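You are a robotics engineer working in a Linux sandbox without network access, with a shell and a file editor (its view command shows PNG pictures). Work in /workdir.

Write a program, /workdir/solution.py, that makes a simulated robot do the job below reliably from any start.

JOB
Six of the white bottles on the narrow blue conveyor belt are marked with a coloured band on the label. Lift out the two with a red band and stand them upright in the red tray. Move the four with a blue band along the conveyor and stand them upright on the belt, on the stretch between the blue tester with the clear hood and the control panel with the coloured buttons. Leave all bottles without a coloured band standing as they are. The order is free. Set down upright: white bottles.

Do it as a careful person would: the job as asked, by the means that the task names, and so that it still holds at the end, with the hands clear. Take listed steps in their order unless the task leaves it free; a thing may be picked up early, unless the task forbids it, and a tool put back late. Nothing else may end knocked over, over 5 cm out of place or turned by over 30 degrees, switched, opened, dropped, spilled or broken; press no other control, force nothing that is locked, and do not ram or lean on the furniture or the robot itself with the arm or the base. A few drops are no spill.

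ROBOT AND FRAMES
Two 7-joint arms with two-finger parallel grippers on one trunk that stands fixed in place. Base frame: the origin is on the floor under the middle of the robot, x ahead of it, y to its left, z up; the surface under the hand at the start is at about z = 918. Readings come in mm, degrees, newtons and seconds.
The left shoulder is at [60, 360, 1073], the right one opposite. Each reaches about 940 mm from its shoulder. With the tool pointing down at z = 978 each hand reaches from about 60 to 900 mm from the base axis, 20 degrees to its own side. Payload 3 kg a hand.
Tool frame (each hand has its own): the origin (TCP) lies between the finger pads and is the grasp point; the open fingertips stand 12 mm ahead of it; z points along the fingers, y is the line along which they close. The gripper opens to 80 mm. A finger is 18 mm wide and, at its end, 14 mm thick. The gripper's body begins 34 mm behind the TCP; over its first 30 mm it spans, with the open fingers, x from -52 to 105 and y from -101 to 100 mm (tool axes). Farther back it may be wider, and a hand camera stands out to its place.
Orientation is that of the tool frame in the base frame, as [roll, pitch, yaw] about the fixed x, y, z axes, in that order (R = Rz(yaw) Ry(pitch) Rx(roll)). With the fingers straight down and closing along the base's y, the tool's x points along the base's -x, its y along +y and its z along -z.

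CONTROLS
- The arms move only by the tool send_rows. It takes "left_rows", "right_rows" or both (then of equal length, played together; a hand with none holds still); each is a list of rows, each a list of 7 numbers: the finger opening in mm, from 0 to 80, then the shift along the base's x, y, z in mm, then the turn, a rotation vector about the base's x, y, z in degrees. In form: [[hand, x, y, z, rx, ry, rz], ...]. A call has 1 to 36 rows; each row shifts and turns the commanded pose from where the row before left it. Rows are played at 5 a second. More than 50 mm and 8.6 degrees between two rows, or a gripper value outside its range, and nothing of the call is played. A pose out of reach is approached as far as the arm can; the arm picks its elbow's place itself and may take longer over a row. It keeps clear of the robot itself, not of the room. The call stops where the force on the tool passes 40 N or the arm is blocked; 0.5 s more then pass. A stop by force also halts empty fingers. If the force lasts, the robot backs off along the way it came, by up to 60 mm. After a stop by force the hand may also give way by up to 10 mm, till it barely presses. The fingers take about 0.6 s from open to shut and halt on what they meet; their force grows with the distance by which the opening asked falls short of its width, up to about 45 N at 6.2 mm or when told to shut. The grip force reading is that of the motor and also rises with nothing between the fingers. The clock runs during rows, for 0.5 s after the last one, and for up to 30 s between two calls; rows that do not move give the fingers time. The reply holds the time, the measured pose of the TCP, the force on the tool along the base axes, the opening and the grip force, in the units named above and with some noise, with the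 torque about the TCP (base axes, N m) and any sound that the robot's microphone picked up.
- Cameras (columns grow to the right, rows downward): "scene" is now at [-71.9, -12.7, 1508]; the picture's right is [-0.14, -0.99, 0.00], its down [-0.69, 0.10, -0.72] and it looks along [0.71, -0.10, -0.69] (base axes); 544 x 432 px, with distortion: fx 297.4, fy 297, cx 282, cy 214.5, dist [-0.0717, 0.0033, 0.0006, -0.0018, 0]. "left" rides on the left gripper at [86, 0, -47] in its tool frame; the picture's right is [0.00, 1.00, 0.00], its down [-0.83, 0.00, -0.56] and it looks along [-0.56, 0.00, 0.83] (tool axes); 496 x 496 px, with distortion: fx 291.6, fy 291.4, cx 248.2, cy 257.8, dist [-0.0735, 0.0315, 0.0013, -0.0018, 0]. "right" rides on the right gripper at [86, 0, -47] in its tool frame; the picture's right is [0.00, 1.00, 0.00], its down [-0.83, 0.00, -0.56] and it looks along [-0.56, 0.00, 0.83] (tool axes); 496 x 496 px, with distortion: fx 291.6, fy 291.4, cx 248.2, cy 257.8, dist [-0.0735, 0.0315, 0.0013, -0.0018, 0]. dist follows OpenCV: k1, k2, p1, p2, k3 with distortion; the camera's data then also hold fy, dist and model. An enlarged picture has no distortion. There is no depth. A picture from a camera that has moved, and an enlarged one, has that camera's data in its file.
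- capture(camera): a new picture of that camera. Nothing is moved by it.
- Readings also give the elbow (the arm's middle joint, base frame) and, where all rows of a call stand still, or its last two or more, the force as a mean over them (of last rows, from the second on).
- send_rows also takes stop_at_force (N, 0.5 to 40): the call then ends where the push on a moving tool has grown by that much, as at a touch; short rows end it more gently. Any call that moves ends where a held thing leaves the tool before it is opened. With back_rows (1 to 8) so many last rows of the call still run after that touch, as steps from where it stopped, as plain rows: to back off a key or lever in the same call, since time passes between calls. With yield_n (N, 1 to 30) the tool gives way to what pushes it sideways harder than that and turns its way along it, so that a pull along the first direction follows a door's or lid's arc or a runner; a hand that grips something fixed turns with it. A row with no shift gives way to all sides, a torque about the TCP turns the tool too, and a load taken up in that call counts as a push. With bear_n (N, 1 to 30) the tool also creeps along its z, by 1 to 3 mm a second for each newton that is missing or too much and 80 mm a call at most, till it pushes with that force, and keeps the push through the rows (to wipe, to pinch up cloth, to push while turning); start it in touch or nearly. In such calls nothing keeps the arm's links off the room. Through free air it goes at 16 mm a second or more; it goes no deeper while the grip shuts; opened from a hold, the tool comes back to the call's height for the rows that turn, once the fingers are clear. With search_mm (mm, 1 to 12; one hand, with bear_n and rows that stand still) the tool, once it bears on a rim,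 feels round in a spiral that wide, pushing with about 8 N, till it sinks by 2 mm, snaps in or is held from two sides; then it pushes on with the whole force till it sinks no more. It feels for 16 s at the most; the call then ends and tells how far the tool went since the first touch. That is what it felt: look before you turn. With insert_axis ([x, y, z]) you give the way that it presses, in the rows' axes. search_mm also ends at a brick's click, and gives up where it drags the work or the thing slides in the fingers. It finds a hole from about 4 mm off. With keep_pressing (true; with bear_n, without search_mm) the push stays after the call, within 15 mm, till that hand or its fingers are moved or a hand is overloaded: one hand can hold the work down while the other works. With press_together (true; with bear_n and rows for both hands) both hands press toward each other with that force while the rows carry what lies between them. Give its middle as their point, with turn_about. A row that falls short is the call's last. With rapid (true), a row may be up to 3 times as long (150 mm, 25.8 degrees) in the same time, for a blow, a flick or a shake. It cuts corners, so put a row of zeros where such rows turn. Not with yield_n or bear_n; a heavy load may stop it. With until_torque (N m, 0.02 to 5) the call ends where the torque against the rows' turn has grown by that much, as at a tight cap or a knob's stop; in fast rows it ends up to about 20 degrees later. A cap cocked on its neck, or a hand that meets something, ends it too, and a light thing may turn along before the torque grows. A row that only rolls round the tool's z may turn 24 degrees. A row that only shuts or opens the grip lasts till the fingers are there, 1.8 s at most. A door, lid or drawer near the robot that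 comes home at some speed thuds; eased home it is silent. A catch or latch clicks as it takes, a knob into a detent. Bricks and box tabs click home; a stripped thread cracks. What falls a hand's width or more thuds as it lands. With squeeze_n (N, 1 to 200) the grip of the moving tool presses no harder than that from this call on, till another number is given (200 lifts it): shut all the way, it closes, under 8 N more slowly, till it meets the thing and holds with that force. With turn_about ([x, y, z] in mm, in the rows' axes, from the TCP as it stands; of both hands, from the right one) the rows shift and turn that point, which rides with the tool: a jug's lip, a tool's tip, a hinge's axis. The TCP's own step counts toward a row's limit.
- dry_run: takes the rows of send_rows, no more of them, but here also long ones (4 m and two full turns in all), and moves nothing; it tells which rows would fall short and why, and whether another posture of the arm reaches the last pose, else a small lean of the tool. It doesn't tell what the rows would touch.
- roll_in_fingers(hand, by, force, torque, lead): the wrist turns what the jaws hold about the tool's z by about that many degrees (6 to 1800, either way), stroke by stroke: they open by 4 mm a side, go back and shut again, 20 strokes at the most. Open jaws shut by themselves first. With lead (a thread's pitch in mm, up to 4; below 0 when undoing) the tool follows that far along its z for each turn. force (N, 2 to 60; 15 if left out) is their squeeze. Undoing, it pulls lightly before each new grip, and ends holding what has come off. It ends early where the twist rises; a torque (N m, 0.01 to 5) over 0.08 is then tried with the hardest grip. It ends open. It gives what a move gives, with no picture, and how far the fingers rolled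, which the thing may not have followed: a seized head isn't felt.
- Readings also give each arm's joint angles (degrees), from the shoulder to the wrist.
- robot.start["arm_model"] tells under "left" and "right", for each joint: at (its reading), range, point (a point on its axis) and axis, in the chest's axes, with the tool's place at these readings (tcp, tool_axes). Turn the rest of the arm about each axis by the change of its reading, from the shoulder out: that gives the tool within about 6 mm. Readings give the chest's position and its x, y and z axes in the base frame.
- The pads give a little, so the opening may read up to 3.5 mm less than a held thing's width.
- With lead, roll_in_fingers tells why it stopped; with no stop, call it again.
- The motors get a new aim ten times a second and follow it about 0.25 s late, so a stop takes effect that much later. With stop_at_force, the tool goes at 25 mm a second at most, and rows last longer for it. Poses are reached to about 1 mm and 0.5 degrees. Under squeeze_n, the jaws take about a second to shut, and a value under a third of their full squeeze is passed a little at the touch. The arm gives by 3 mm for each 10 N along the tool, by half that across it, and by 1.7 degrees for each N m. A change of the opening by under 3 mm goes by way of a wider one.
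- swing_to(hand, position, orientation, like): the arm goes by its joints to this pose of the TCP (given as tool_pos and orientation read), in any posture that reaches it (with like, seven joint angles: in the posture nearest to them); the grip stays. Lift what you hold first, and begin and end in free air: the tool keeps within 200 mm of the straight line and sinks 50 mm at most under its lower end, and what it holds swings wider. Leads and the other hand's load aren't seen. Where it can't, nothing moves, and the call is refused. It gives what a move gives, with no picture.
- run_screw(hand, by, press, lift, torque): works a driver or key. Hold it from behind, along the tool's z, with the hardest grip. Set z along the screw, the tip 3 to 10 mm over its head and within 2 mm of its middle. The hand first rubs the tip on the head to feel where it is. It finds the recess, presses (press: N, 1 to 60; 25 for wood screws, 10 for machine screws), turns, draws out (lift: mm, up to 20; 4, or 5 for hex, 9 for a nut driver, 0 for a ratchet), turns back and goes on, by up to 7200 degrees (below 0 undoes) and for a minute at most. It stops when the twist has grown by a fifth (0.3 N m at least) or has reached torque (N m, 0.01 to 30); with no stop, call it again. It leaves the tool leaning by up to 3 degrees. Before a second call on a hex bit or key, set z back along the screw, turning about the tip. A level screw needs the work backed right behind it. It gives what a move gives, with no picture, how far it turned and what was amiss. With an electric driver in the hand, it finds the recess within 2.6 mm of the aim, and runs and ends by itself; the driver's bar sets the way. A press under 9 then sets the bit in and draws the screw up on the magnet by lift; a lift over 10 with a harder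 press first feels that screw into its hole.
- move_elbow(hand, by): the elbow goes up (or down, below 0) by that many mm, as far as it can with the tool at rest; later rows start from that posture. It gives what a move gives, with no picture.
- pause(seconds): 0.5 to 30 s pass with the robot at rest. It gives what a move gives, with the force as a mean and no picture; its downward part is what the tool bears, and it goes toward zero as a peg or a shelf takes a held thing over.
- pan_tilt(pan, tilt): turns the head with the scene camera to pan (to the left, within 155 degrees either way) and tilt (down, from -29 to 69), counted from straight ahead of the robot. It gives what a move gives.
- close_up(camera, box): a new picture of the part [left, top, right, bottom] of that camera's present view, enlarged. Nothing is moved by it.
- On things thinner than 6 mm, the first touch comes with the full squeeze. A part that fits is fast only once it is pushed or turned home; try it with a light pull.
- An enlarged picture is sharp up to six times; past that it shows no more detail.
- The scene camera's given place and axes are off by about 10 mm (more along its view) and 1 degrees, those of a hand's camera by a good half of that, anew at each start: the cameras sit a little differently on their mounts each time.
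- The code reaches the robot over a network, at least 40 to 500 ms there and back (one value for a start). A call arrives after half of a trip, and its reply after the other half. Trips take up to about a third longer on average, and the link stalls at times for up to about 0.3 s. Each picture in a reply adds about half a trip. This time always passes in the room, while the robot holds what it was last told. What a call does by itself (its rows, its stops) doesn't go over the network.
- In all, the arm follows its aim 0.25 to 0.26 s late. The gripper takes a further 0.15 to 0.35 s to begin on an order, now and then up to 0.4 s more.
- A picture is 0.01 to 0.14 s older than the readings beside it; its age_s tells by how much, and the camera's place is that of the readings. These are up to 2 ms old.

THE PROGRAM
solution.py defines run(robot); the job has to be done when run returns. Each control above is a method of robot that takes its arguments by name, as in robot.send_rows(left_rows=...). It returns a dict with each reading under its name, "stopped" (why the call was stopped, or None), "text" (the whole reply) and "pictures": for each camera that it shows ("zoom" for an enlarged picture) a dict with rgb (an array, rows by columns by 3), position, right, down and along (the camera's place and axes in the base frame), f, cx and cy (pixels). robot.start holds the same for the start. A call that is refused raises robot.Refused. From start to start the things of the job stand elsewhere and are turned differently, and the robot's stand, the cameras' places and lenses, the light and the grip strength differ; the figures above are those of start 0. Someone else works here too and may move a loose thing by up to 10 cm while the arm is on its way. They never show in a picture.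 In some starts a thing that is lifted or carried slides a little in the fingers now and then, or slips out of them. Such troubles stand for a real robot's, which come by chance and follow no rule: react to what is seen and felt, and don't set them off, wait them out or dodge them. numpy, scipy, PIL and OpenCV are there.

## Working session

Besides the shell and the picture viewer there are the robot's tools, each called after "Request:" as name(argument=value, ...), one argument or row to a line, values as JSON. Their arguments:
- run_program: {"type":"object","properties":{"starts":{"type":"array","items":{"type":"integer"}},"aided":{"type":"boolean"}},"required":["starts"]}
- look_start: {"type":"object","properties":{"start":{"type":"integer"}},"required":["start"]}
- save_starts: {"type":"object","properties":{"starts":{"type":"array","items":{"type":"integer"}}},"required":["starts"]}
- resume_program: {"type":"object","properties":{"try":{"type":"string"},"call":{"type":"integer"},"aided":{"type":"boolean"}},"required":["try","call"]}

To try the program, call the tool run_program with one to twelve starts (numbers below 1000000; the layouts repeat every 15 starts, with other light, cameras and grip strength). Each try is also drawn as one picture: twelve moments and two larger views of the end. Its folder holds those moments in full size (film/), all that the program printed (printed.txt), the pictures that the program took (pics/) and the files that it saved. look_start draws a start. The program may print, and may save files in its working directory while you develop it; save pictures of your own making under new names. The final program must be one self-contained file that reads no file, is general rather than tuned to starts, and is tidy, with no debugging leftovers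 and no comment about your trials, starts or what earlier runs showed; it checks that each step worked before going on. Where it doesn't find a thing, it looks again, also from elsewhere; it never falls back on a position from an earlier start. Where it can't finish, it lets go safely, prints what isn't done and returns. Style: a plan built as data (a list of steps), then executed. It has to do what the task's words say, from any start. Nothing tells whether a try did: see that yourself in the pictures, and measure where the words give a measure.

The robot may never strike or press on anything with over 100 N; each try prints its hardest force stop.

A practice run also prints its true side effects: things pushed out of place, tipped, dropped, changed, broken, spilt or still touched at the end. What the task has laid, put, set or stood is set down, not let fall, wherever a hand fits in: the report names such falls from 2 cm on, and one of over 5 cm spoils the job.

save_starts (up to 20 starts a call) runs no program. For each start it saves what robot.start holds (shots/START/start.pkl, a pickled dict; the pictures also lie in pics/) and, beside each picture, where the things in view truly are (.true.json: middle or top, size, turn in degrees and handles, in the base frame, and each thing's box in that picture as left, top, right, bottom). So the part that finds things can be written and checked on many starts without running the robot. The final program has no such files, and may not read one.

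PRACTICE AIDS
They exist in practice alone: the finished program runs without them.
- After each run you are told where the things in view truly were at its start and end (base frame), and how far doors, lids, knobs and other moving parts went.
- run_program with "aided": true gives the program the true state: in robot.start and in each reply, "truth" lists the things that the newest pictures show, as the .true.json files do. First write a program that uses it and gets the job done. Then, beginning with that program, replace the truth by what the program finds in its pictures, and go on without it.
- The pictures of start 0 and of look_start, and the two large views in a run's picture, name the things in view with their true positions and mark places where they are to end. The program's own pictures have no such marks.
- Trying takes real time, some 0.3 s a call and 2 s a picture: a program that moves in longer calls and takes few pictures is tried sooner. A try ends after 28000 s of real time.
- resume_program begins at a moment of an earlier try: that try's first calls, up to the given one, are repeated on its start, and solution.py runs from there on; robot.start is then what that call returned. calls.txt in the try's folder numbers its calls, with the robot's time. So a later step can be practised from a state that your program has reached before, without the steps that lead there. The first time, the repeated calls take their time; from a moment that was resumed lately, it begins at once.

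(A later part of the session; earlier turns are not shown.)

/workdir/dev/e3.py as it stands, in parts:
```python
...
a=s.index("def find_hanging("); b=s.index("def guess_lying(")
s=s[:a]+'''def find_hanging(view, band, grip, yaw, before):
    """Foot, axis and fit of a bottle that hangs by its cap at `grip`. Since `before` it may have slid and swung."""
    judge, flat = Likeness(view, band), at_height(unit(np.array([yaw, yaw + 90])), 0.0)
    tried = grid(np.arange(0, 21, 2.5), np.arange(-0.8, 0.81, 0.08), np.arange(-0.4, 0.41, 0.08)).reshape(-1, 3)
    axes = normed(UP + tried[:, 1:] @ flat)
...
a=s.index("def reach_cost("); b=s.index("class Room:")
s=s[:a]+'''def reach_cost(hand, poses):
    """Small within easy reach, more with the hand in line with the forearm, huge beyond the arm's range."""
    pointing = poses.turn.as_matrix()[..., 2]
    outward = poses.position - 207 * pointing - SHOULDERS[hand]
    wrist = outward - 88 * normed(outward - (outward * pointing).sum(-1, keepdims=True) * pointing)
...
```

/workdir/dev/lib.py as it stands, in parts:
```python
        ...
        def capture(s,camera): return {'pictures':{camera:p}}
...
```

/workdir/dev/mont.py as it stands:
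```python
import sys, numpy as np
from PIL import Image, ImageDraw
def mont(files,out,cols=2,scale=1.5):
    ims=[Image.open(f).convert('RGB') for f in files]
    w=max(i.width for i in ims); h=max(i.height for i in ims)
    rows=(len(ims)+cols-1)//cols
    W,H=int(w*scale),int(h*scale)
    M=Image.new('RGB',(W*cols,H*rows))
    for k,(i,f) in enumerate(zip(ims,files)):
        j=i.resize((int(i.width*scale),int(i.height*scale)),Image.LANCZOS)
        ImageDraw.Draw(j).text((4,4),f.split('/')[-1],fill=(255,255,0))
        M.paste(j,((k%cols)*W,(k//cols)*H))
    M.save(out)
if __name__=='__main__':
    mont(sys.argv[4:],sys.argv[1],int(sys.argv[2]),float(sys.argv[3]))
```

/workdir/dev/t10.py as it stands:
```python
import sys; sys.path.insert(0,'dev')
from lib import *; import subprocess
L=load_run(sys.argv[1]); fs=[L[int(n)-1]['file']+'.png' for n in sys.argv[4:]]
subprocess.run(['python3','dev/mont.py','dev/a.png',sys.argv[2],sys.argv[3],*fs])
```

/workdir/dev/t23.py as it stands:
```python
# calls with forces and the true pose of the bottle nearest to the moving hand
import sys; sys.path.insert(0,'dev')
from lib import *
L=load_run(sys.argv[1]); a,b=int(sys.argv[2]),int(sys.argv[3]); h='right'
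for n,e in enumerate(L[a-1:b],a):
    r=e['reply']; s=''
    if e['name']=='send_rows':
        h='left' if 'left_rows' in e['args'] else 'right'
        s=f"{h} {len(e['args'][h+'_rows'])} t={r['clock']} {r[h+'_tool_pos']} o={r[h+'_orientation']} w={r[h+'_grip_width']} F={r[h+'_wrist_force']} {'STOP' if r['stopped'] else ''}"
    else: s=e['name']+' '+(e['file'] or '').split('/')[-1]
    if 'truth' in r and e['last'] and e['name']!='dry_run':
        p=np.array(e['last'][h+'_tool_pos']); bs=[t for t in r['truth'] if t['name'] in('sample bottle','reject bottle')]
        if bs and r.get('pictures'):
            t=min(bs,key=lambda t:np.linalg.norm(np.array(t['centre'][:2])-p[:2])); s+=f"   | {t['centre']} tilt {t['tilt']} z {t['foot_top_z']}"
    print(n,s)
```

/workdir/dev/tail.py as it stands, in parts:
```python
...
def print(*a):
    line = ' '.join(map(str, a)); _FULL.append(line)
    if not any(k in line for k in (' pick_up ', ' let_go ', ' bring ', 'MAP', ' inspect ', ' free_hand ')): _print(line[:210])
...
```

Request:
run_program(
  starts=[81,82,83],
  aided=true,
)

```text
start 81: the program ran to its end; ended at 471 s after 318 calls; force stops 0; side effects: none; picture: runs/021_start81/film.png
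truly, at the start (base frame, mm): reject bottle middle [770.0, 178.0, 966.0], turned 90.0 degrees; red reject tray top [610.0, -197.0, 921.0], turned -73.0 degrees; reject bottle middle [711.0, -31.0, 964.0], turned -135.0 degrees; sample bottle middle [771.0, -59.0, 966.0], turned -104.0 degrees; belt's infeed stretch top [770.0, -330.0, 920.0], turned 0.0 degrees; sample bottle middle [770.0, 43.0, 966.0], turned -90.0 degrees; sample bottle middle [770.0, 133.0, 966.0], turned 180.0 degrees; sample bottle middle [770.0, 268.0, 966.0], turned 0.0 degrees; gold cap middle [546.0, 321.0, 1011.0], turned -89.0 degrees; gold cap middle [604.0, 318.0, 1011.0], turned -96.0 degrees; gold cap middle [547.0, 401.0, 1011.0], turned -103.0 degrees; white bottle middle [546.0, 321.0, 968.0], turned -89.0 degrees; gold cap middle [665.0, 318.0, 1011.0], turned -113.0 degrees; white bottle middle [604.0, 318.0, 968.0], turned -96.0 degrees; gold cap middle [605.0, 402.0, 1011.0], turned -70.0 degrees; red reject tray middle [610.0, -197.0, 935.0], turned -73.0 degrees
truly, at the end (base frame, mm): reject bottle middle [623.0, -237.0, 968.0], turned 90.0 degrees; red reject tray top [610.0, -197.0, 921.0], turned -73.0 degrees; reject bottle middle [599.0, -152.0, 968.0], turned -134.0 degrees; sample bottle middle [767.0, -439.0, 966.0], turned -111.0 degrees; belt's infeed stretch top [770.0, -330.0, 920.0], turned 0.0 degrees; sample bottle middle [769.0, -364.0, 966.0], turned -89.0 degrees; sample bottle middle [769.0, -290.0, 966.0], turned 180.0 degrees; sample bottle middle [768.0, -216.0, 966.0], turned 37.0 degrees; gold cap middle [546.0, 478.0, 1011.0], turned -87.0 degrees; start button middle [557.0, -565.0, 982.0], slid to -0.0 (shut 0.0, open 4.0); gold cap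 middle [547.0, 401.0, 1011.0], turned -103.0 degrees; stop button middle [557.0, -630.0, 982.0], slid to -0.0 (shut 0.0, open 4.0); white bottle middle [546.0, 478.0, 968.0], turned -87.0 degrees; gold cap middle [604.0, 482.0, 1011.0], turned -112.0 degrees; jog button middle [557.0, -695.0, 982.0], slid to -0.0 (shut 0.0, open 4.0); white bottle middle [547.0, 401.0, 968.0], turned -103.0 degrees
truly, parts that move: start button slides from 0 (shut) to 4 (open) mm: -0 at the start, -0 to -0 on the way, -0 at the end; stop button slides from 0 (shut) to 4 (open) mm: -0 at the start, -0 to -0 on the way, -0 at the end; jog button slides from 0 (shut) to 4 (open) mm: -0 at the start, -0 to -0 on the way, -0 at the end; test button slides from 0 (shut) to 4 (open) mm: -0 at the start, -0 to -0 on the way, -0 at the end; speed dial turns from 0 (shut) to 90 (open) degrees: 45 at the start, 45 to 45 on the way, 45 at the end; stop gate turns from 0 (shut) to 90 (open) degrees: 0 at the start, 0 to 0 on the way, 0 at the end; direction switch turns from 0 (shut) to 90 (open) degrees: 0 at the start, 0 to 0 on the way, 0 at the end; tester hood turns from 0 (shut) to 95 (open) degrees: -0 at the start, -0 to -0 on the way, -0 at the end
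      #52 CLINGS
      #55 CLINGS
      #58 CLINGS
      #137 CLINGS
      #140 CLINGS
      #276 CLINGS
      #279 CLINGS
END 318

start 82: the program ran to its end; ended at 557 s after 292 calls; force stops 0; side effects: none; picture: runs/021_start82/film.png
truly, at the start (base frame, mm): reject bottle middle [770.0, 278.0, 966.0], turned 90.0 degrees; red reject tray top [509.0, -115.0, 921.0], turned 124.0 degrees; reject bottle middle [709.0, 98.0, 964.0], turned 60.0 degrees; sample bottle middle [775.0, -5.0, 966.0], turned 57.0 degrees; belt's infeed stretch top [770.0, -230.0, 920.0], turned 0.0 degrees; sample bottle middle [770.0, 143.0, 966.0], turned -90.0 degrees; sample bottle middle [770.0, 233.0, 966.0], turned 180.0 degrees; sample bottle middle [770.0, 368.0, 966.0], turned 0.0 degrees; gold cap middle [546.0, 578.0, 1011.0], turned -87.0 degrees; red reject tray middle [509.0, -115.0, 935.0], turned 124.0 degrees; white bottle middle [546.0, 578.0, 968.0], turned -87.0 degrees; speed dial middle [645.0, -475.0, 986.0], turned to 45.0 degrees (shut 0.0, open 90.0); gold cap middle [775.0, -5.0, 1009.0], turned 57.0 degrees; start button middle [557.0, -465.0, 982.0], slid to -0.0 (shut 0.0, open 4.0); gold cap middle [547.0, 501.0, 1011.0], turned -103.0 degrees; gold cap middle [604.0, 582.0, 1011.0], turned -112.0 degrees
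truly, at the end (base frame, mm): reject bottle middle [535.0, -152.0, 968.0], turned 90.0 degrees; red reject tray top [509.0, -115.0, 921.0], turned 123.0 degrees; reject bottle middle [491.0, -81.0, 968.0], turned 61.0 degrees; sample bottle middle [768.0, -337.0, 966.0], turned 42.0 degrees; belt's infeed stretch top [770.0, -230.0, 920.0], turned 0.0 degrees; sample bottle middle [768.0, -264.0, 966.0], turned -97.0 degrees; sample bottle middle [771.0, -183.0, 966.0], turned -173.0 degrees; sample bottle middle [767.0, -118.0, 966.0], turned 46.0 degrees; gold cap middle [546.0, 578.0, 1011.0], turned -87.0 degrees; gold cap middle [547.0, 501.0, 1011.0], turned -103.0 degrees; gold cap middle [546.0, 421.0, 1011.0], turned -89.0 degrees; stop button middle [557.0, -530.0, 982.0], slid to -0.0 (shut 0.0, open 4.0); jog button middle [557.0, -595.0, 982.0], slid to -0.0 (shut 0.0, open 4.0); start button middle [557.0, -465.0, 982.0], slid to -0.0 (shut 0.0, open 4.0); white bottle middle [546.0, 578.0, 968.0], turned -87.0 degrees; white bottle middle [547.0, 501.0, 968.0], turned -103.0 degrees
truly, parts that move: speed dial turns from 0 (shut) to 90 (open) degrees: 45 at the start, 45 to 45 on the way, 45 at the end; start button slides from 0 (shut) to 4 (open) mm: -0 at the start, -0 to -0 on the way, -0 at the end; stop gate turns from 0 (shut) to 90 (open) degrees: 0 at the start, 0 to 0 on the way, 0 at the end; stop button slides from 0 (shut) to 4 (open) mm: -0 at the start, -0 to -0 on the way, -0 at the end; jog button slides from 0 (shut) to 4 (open) mm: -0 at the start, -0 to -0 on the way, -0 at the end; test button slides from 0 (shut) to 4 (open) mm: -0 at the start, -0 to -0 on the way, -0 at the end; tester hood turns from 0 (shut) to 95 (open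) degrees: -0 at the start, -0 to -0 on the way, -0 at the end; direction switch turns from 0 (shut) to 90 (open) degrees: 0 at the start, 0 to 0 on the way, 0 at the end
      #187 CLINGS
      #190 CLINGS
      #193 CLINGS
      #244 HANG slide/off/tilt [4.0, 6.5, 2.5, 2.2, 2.6] shares [0.92, 0.69, 0.95, 0.84, 0.56] at [678.0, 298.0, 1017.0]
END 292

start 83: the program ran to its end; ended at 796 s after 471 calls; force stops 0; side effects: reject bottle tipped; reject bottle was dropped, not set down; reject bottle was let fall 13 cm into its place; picture: runs/021_start83/film.png
truly, at the start (base frame, mm): reject bottle middle [770.0, 278.0, 966.0], turned 90.0 degrees; red reject tray top [437.0, 98.0, 921.0], turned -13.0 degrees; reject bottle middle [709.0, 29.0, 964.0], turned 97.0 degrees; sample bottle middle [831.0, 125.0, 964.0], turned 111.0 degrees; belt's infeed stretch top [770.0, -230.0, 920.0], turned 0.0 degrees; sample bottle middle [770.0, 143.0, 966.0], turned -90.0 degrees; sample bottle middle [770.0, 233.0, 966.0], turned 180.0 degrees; sample bottle middle [770.0, 368.0, 966.0], turned 0.0 degrees; gold cap middle [604.0, 418.0, 1011.0], turned -96.0 degrees; gold cap middle [709.0, 29.0, 1007.0], turned 97.0 degrees; gold cap middle [546.0, 421.0, 1011.0], turned -89.0 degrees; gold cap middle [665.0, 418.0, 1011.0], turned -113.0 degrees; gold cap middle [605.0, 502.0, 1011.0], turned -70.0 degrees; gold cap middle [547.0, 501.0, 1011.0], turned -103.0 degrees; gold cap middle [666.0, 500.0, 1011.0], turned -90.0 degrees; white bottle middle [604.0, 418.0, 968.0], turned -96.0 degrees
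truly, at the end (base frame, mm): reject bottle middle [408.0, 66.0, 953.0], turned 120.0 degrees; reject bottle middle [403.0, 105.0, 968.0], turned 97.0 degrees; sample bottle middle [771.0, -264.0, 966.0], turned 119.0 degrees; belt's infeed stretch top [770.0, -230.0, 920.0], turned 0.0 degrees; sample bottle middle [769.0, -341.0, 966.0], turned -89.0 degrees; sample bottle middle [774.0, -185.0, 966.0], turned 173.0 degrees; sample bottle middle [771.0, -119.0, 966.0], turned 45.0 degrees; gold cap middle [546.0, 578.0, 1011.0], turned -87.0 degrees; gold cap middle [547.0, 501.0, 1011.0], turned -103.0 degrees; gold cap middle [546.0, 421.0, 1011.0], turned -89.0 degrees; stop button middle [557.0, -530.0, 982.0], slid to -0.0 (shut 0.0, open 4.0); jog button middle [557.0, -595.0, 982.0], slid to -0.0 (shut 0.0, open 4.0); start button middle [557.0, -465.0, 982.0], slid to -0.0 (shut 0.0, open 4.0); white bottle middle [546.0, 578.0, 968.0], turned -87.0 degrees; white bottle middle [547.0, 501.0, 968.0], turned -103.0 degrees; gold cap middle [604.0, 582.0, 1011.0], turned -112.0 degrees
truly, parts that move: stop button slides from 0 (shut) to 4 (open) mm: -0 at the start, -0 to -0 on the way, -0 at the end; jog button slides from 0 (shut) to 4 (open) mm: -0 at the start, -0 to -0 on the way, -0 at the end; start button slides from 0 (shut) to 4 (open) mm: -0 at the start, -0 to -0 on the way, -0 at the end; test button slides from 0 (shut) to 4 (open) mm: -0 at the start, -0 to -0 on the way, -0 at the end; tester hood turns from 0 (shut) to 95 (open) degrees: -0 at the start, -0 to -0 on the way, -0 at the end; speed dial turns from 0 (shut) to 90 (open) degrees: 45 at the start, 45 to 45 on the way, 45 at the end; stop gate turns from 0 (shut) to 90 (open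) degrees: 0 at the start, 0 to 0 on the way, 0 at the end; direction switch turns from 0 (shut) to 90 (open) degrees: 0 at the start, 0 to 0 on the way, 0 at the end
      #108 CLINGS
      #111 CLINGS
      #209 CLINGS
      #212 CLINGS
      #215 CLINGS
      #248 CLINGS
      #251 CLINGS
      #254 CLINGS
bring: the bottle does not stand where it was set
  #258 t=399.4 search red
      #267 heard: thud
  #278 t=437.5 find_fallen red [432.0, 312.0, 936.0]
  #282 t=444.2 stand_up fallen red mid=[432.2, 314.5, 935.5] head=-99 up=0.00
      #318 CLINGS
      #321 CLINGS
      #324 CLINGS
bring: the bottle does not stand where it was set
  #328 t=510.9 search red
      #330 heard: thud
search: a bottle with a red band is missing
  #357 t=576.6 search red
search: a bottle with a red band is missing
  #386 t=644.1 search red
search: a bottle with a red band is missing
not done: 1 of 2 bottles with a red band were set in place, and that is not confirmed
END 471
```

```bash
cd /workdir; python3 dev/t23.py runs/021_start83 244 259; python3 dev/t23.py runs/021_start83 205 219;  python3 dev/t23.py runs/021_start83 105 116; python3 dev/t10.py runs/021_start83 3 1.0 245 248 251 254 258 209
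```

```text
244 capture 272_scene   | [769.0, -341.0, 966.0] tilt 0 z [920.0, 1013.0]
245 left 7 t=384.5 [486.0, 87.6, 1020.5] o=[-179.7, -0.2, 90.0] w=27.2 F=[0.3, 0.6, -0.4] 
246 left 12 t=386.7 [486.5, 88.4, 1009.6] o=[-179.8, -0.2, 90.0] w=27.2 F=[0.7, 0.8, 0.5] STOP
247 left 3 t=388.2 [486.5, 88.4, 1009.5] o=[-179.7, -0.2, 90.0] w=42.2 F=[0.2, -0.5, -0.4] 
248 capture 276_left   | [480.0, 88.0, 969.0] tilt 2 z [922.0, 1016.0]
249 left 3 t=390.0 [486.5, 88.4, 1009.6] o=[-179.7, -0.2, 90.0] w=27.4 F=[0.1, -0.1, 1.0] 
250 left 3 t=391.5 [486.5, 88.4, 1009.5] o=[-179.7, -0.2, 90.0] w=42.2 F=[0.8, -0.1, 0.5] 
251 capture 279_left   | [481.0, 88.0, 969.0] tilt 2 z [922.0, 1016.0]
252 left 3 t=393.2 [486.5, 88.4, 1009.6] o=[-179.7, -0.2, 90.0] w=27.3 F=[0.5, 0.0, 0.8] 
253 left 3 t=394.6 [486.5, 88.5, 1009.6] o=[-179.9, -0.2, 90.0] w=42.4 F=[0.6, 0.2, 0.5] 
254 capture 282_left   | [481.0, 88.0, 969.0] tilt 3 z [922.0, 1016.0]
255 left 3 t=396.3 [486.5, 88.5, 1009.6] o=[-179.9, -0.2, 90.0] w=27.3 F=[0.2, -0.9, 0.0] 
256 left 3 t=397.7 [486.5, 88.5, 1009.6] o=[-179.9, -0.2, 90.0] w=42.4 F=[1.7, -0.2, 0.4] 
257 left 6 t=399.4 [486.3, 88.6, 1050.9] o=[-180.0, -0.1, 90.0] w=42.4 F=[-0.1, 0.3, -0.7] 
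258 capture 286_left   | [480.0, 88.0, 1010.0] tilt 2 z [963.0, 1057.0]
259 left 11 t=402.4 [457.2, 107.4, 1151.2] o=[-179.8, -0.1, 147.7] w=80.1 F=[-0.7, -0.7, -1.0] 
205 capture 232_right   | [771.0, -191.0, 978.0] tilt 0 z [931.0, 1025.0]
206 capture 233_scene   | [771.0, -191.0, 978.0] tilt 0 z [932.0, 1025.0]
207 right 12 t=332.4 [770.5, -191.8, 1007.5] o=[-179.7, 0.1, 149.9] w=27.3 F=[-0.8, -0.4, 0.3] STOP
208 right 3 t=334.0 [770.5, -191.9, 1007.5] o=[-179.7, 0.1, 149.9] w=42.3 F=[0.3, -0.5, -0.4] 
209 capture 236_right   | [767.0, -198.0, 967.0] tilt 1 z [920.0, 1014.0]
210 right 3 t=336.0 [770.3, -192.0, 1007.6] o=[-179.8, 0.5, 149.9] w=27.5 F=[0.5, 0.1, 0.8] 
211 right 3 t=337.5 [770.2, -191.9, 1007.5] o=[-179.8, 0.5, 149.9] w=42.6 F=[0.4, -0.4, -0.4] 
212 capture 239_right   | [768.0, -196.0, 967.0] tilt 3 z [919.0, 1015.0]
213 right 3 t=339.2 [770.3, -192.1, 1007.6] o=[-179.8, 0.5, 149.9] w=27.2 F=[-0.6, 0.7, 0.2] 
214 right 3 t=340.8 [770.2, -192.1, 1007.5] o=[-179.7, 0.5, 149.9] w=42.3 F=[-0.9, -0.1, -0.3] 
215 capture 242_right   | [767.0, -198.0, 967.0] tilt 1 z [920.0, 1014.0]
216 right 3 t=342.7 [770.2, -191.9, 1007.7] o=[-179.9, 0.3, 149.9] w=27.5 F=[0.5, -0.1, -0.7] 
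217 right 3 t=344.2 [770.2, -191.9, 1007.6] o=[-179.9, 0.3, 149.9] w=42.2 F=[0.1, -0.2, -0.4] 
218 right 6 t=346.0 [770.5, -192.8, 1050.8] o=[-179.9, 0.3, 149.9] w=42.2 F=[0.0, -0.5, 0.2] 
219 capture 246_right   | [774.0, -185.0, 966.0] tilt 0 z [920.0, 1013.0]
105 capture 126_scene   | [771.0, -339.0, 978.0] tilt 1 z [932.0, 1025.0]
106 right 12 t=188.1 [770.0, -338.5, 1007.8] o=[-179.9, 0.1, 172.5] w=27.5 F=[-0.3, 0.5, 0.9] STOP
107 right 3 t=189.7 [770.0, -338.4, 1007.7] o=[-179.9, 0.1, 172.5] w=42.4 F=[-1.3, 0.1, -0.4] 
108 capture 129_right   | [771.0, -333.0, 966.0] tilt 0 z [920.0, 1013.0]
109 right 3 t=191.4 [770.6, -338.2, 1007.4] o=[-179.9, 0.1, 172.5] w=27.5 F=[-0.1, -0.5, -0.1] 
110 right 3 t=192.8 [770.6, -338.2, 1007.3] o=[-179.8, 0.0, 172.5] w=42.4 F=[0.0, 0.2, -0.3] 
111 capture 132_right   | [769.0, -342.0, 967.0] tilt 4 z [920.0, 1015.0]
112 right 3 t=194.5 [770.6, -338.1, 1007.5] o=[-179.8, 0.0, 172.5] w=27.5 F=[0.7, 0.5, 0.4] 
113 right 3 t=196.0 [770.6, -338.1, 1007.5] o=[-179.8, 0.0, 172.5] w=41.4 F=[0.0, -1.2, 0.2] 
114 capture 136_right   | [769.0, -341.0, 966.0] tilt 0 z [920.0, 1013.0]
115 right 6 t=197.9 [770.2, -337.5, 1051.2] o=[-179.8, 0.0, 172.5] w=41.4 F=[0.3, 1.2, -0.1] 
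116 capture 138_right   | [769.0, -341.0, 966.0] tilt 0 z [920.0, 1013.0]Traceback (most recent call last):
  File "/workdir/dev/t10.py", line 3, in <module>
    L=load_run(sys.argv[1]); fs=[L[int(n)-1]['file']+'.png' for n in sys.argv[4:]]
                                 ~~~~~~~~~~~~~~~~~~~^~~~~~~
TypeError: unsupported operand type(s) for +: 'NoneType' and 'str'
```

View /workdir/dev/a.png

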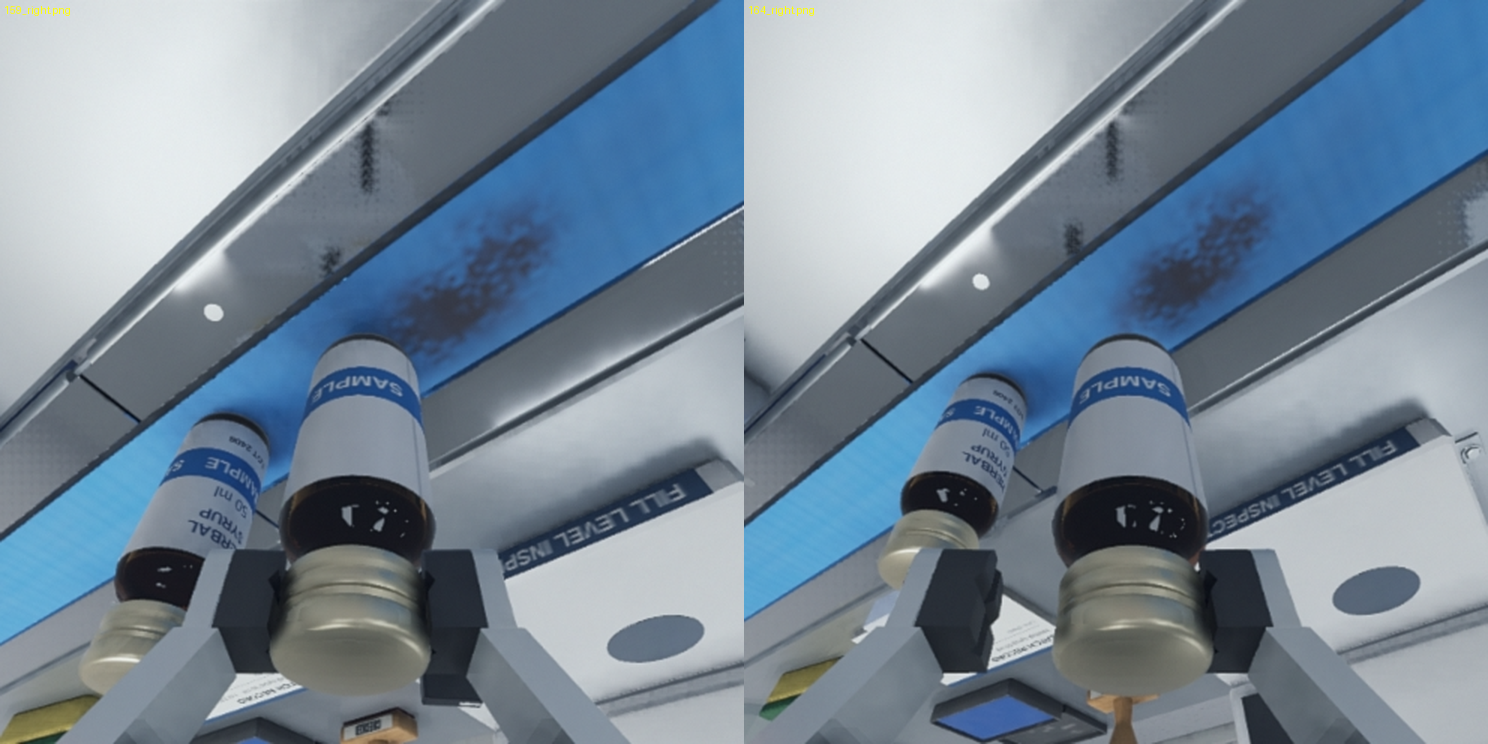

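```bash
cd /workdir; cat > solution.py <<'EOF'
import numpy as np
def run(robot):
    p0=np.array(robot.start['left_tool_pos']); last={}
    def go(rows,**k):
        r=robot.send_rows(left_rows=rows,**k); last.update(r); return r
    def off():
        r=robot.capture(camera='left'); p=np.array(last['left_tool_pos'])
        t=min((t for t in r['truth'] if t['name']=='reject bottle'),key=lambda t:np.linalg.norm(t['centre'][:2]-p[:2]))
        return (np.array(t['centre'])-p).round(1).tolist(),t['tilt'],t['centre'][2]
    def home(w):
        d=p0-np.array(last['left_tool_pos']); go([[w,*(d/2),0,0,0]]*2)
    Z=[0]*6
    go([[42,*Z]]*2)
    def press():
        r=go([[42,0,0,-1,0,0,0]]*3); print('   F',r['left_wrist_force']); go([[42,0,0,1,0,0,0]]*3)
    def twist():
        go([[42,0,0,0,0,0,7]]*2+[[42,0,0,0,0,0,-7]]*4+[[42,0,0,0,0,0,7]]*2)
    def lean():
        go([[42,0,0,0,4,0,0]]*2+[[42,0,0,0,-4,0,0]]*4+[[42,0,0,0,4,0,0]]*2)
    def slide():
        go([[42,0,2,0,0,0,0]]*2+[[42,0,-2,0,0,0,0]]*4+[[42,0,2,0,0,0,0]]*2)
    def closepress():
        go([[0,*Z]]*3); r=go([[0,0,0,-1,0,0,0]]*3); print('   F',r['left_wrist_force']); go([[42,*Z]]*3)
    for rep in range(3):
        for f in (press,twist,lean,slide,closepress):
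            for k in range(3):
                home(42); go([[0,*Z]]*3); go([[42,*Z]]*3); a=off()
                if abs(a[0][0])>4: break
            f(); b=off()
            go([[42,0,0,2,0,0,0]]*2); c=off(); go([[42,0,0,-2,0,0,0]]*2)
            print(f.__name__,k,a,'->',b,'lifted 4:',c)
EOF
```

```text
(no output)
```

Request:
resume_program(
  try="021_start83",
  call=247,
  aided=true,
)

```text
start 83: the program ran to its end; ended at 535 s after 153 calls; force stops 0; side effects: reject bottle/cap is still touched; picture: runs/022_start83/film.png
truly, at the start (base frame, mm): reject bottle middle [770.0, 278.0, 966.0], turned 90.0 degrees; red reject tray top [437.0, 98.0, 921.0], turned -13.0 degrees; reject bottle middle [709.0, 29.0, 964.0], turned 97.0 degrees; sample bottle middle [831.0, 125.0, 964.0], turned 111.0 degrees; belt's infeed stretch top [770.0, -230.0, 920.0], turned 0.0 degrees; sample bottle middle [770.0, 143.0, 966.0], turned -90.0 degrees; sample bottle middle [770.0, 233.0, 966.0], turned 180.0 degrees; sample bottle middle [770.0, 368.0, 966.0], turned 0.0 degrees; gold cap middle [604.0, 418.0, 1011.0], turned -96.0 degrees; gold cap middle [709.0, 29.0, 1007.0], turned 97.0 degrees; gold cap middle [546.0, 421.0, 1011.0], turned -89.0 degrees; gold cap middle [665.0, 418.0, 1011.0], turned -113.0 degrees; gold cap middle [605.0, 502.0, 1011.0], turned -70.0 degrees; gold cap middle [547.0, 501.0, 1011.0], turned -103.0 degrees; gold cap middle [666.0, 500.0, 1011.0], turned -90.0 degrees; white bottle middle [604.0, 418.0, 968.0], turned -96.0 degrees
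truly, at the end (base frame, mm): reject bottle middle [481.0, 93.0, 969.0], turned 89.0 degrees; red reject tray top [437.0, 98.0, 921.0], turned -13.0 degrees; reject bottle middle [404.0, 105.0, 968.0], turned 97.0 degrees; sample bottle middle [771.0, -264.0, 966.0], turned 119.0 degrees; belt's infeed stretch top [770.0, -230.0, 920.0], turned 0.0 degrees; sample bottle middle [769.0, -341.0, 966.0], turned -89.0 degrees; sample bottle middle [774.0, -185.0, 966.0], turned 173.0 degrees; sample bottle middle [770.0, 368.0, 966.0], turned 0.0 degrees; gold cap middle [479.0, 92.0, 1011.0], turned 89.0 degrees; gold cap middle [404.0, 105.0, 1011.0], turned 97.0 degrees; red reject tray middle [437.0, 98.0, 935.0], turned -13.0 degrees; stop button middle [557.0, -530.0, 982.0], slid to -0.0 (shut 0.0, open 4.0); jog button middle [557.0, -595.0, 982.0], slid to -0.0 (shut 0.0, open 4.0); start button middle [557.0, -465.0, 982.0], slid to -0.0 (shut 0.0, open 4.0); gold cap middle [546.0, 421.0, 1011.0], turned -89.0 degrees; white bottle middle [546.0, 421.0, 968.0], turned -89.0 degrees
truly, parts that move: stop button slides from 0 (shut) to 4 (open) mm: -0 at the start, -0 to -0 on the way, -0 at the end; jog button slides from 0 (shut) to 4 (open) mm: -0 at the start, -0 to -0 on the way, -0 at the end; start button slides from 0 (shut) to 4 (open) mm: -0 at the start, -0 to -0 on the way, -0 at the end; test button slides from 0 (shut) to 4 (open) mm: -0 at the start, -0 to -0 on the way, -0 at the end; tester hood turns from 0 (shut) to 95 (open) degrees: -0 at the start, -0 to -0 on the way, -0 at the end; speed dial turns from 0 (shut) to 90 (open) degrees: 45 at the start, 45 to 45 on the way, 45 at the end; stop gate turns from 0 (shut) to 90 (open) degrees: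 0 at the start, 0 to 0 on the way, 0 at the end; direction switch turns from 0 (shut) to 90 (open) degrees: 0 at the start, 0 to 0 on the way, 0 at the end
   F [0.0, -1.7, 5.2]
press 0 ([-5.5, -0.4, -40.6], 2, 969.0) -> ([-5.1, -0.3, -40.4], 3, 969.0) lifted 4: ([-6.0, -0.1, -40.6], 2, 973.0)
twist 0 ([5.6, -0.2, -40.5], 2, 969.0) -> ([6.6, 0.2, -40.5], 1, 969.0) lifted 4: ([6.6, -0.1, -41.4], 1, 971.0)
lean 0 ([-4.4, 0.1, -40.4], 3, 969.0) -> ([-5.0, -0.2, -40.6], 3, 969.0) lifted 4: ([-4.8, -0.7, -40.4], 3, 972.0)
slide 0 ([5.9, -0.4, -40.7], 2, 969.0) -> ([5.5, 0.1, -41.2], 0, 968.0) lifted 4: ([6.1, 0.2, -45.0], 0, 968.0)
   F [-1.3, 0.3, 6.1]
closepress 1 ([-5.1, 1.3, -40.4], 3, 969.0) -> ([-5.4, 1.2, -40.4], 3, 969.0) lifted 4: ([-5.4, 1.2, -39.9], 2, 970.0)
   F [-0.4, 0.4, 12.0]
press 0 ([-5.6, 1.7, -40.5], 2, 969.0) -> ([-6.3, 1.2, -40.3], 2, 969.0) lifted 4: ([-6.1, 1.2, -40.5], 2, 969.0)
twist 0 ([-5.4, 1.2, -40.5], 2, 969.0) -> ([-6.8, 1.9, -40.5], 1, 969.0) lifted 4: ([-6.5, 1.8, -40.8], 1, 969.0)
lean 0 ([-4.4, 3.1, -41.0], 0, 968.0) -> ([-5.2, 3.3, -39.5], 0, 968.0) lifted 4: ([-5.0, 2.9, -41.9], 0, 968.0)
slide 0 ([-7.8, 2.6, -40.9], 1, 969.0) -> ([-7.7, 0.8, -41.9], 1, 969.0) lifted 4: ([-7.6, 2.1, -44.9], 1, 969.0)
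   F [-1.9, 0.2, 6.9]
closepress 1 ([4.6, 2.8, -40.7], 4, 969.0) -> ([4.0, 2.7, -40.5], 4, 969.0) lifted 4: ([5.2, 2.3, -39.9], 3, 970.0)
   F [0.1, 0.0, 10.6]
press 0 ([6.1, 2.1, -40.5], 2, 969.0) -> ([6.3, 2.8, -40.4], 2, 969.0) lifted 4: ([5.9, 1.8, -41.0], 2, 969.0)
twist 0 ([5.3, 2.5, -40.5], 3, 969.0) -> ([5.2, 2.3, -40.4], 3, 969.0) lifted 4: ([6.4, 1.9, -41.3], 1, 970.0)
lean 0 ([5.6, 2.0, -40.5], 3, 969.0) -> ([6.0, 3.5, -39.2], 0, 968.0) lifted 4: ([6.0, 3.4, -43.3], 0, 968.0)
slide 0 ([4.9, 3.3, -40.9], 0, 968.0) -> ([5.0, 3.6, -42.1], 0, 968.0) lifted 4: ([5.1, 3.3, -45.5], 0, 968.0)
   F [-0.5, 0.4, 6.1]
closepress 0 ([-5.0, 4.4, -40.7], 4, 969.0) -> ([-5.3, 4.5, -40.7], 3, 969.0) lifted 4: ([-5.2, 4.4, -40.7], 3, 970.0)
```

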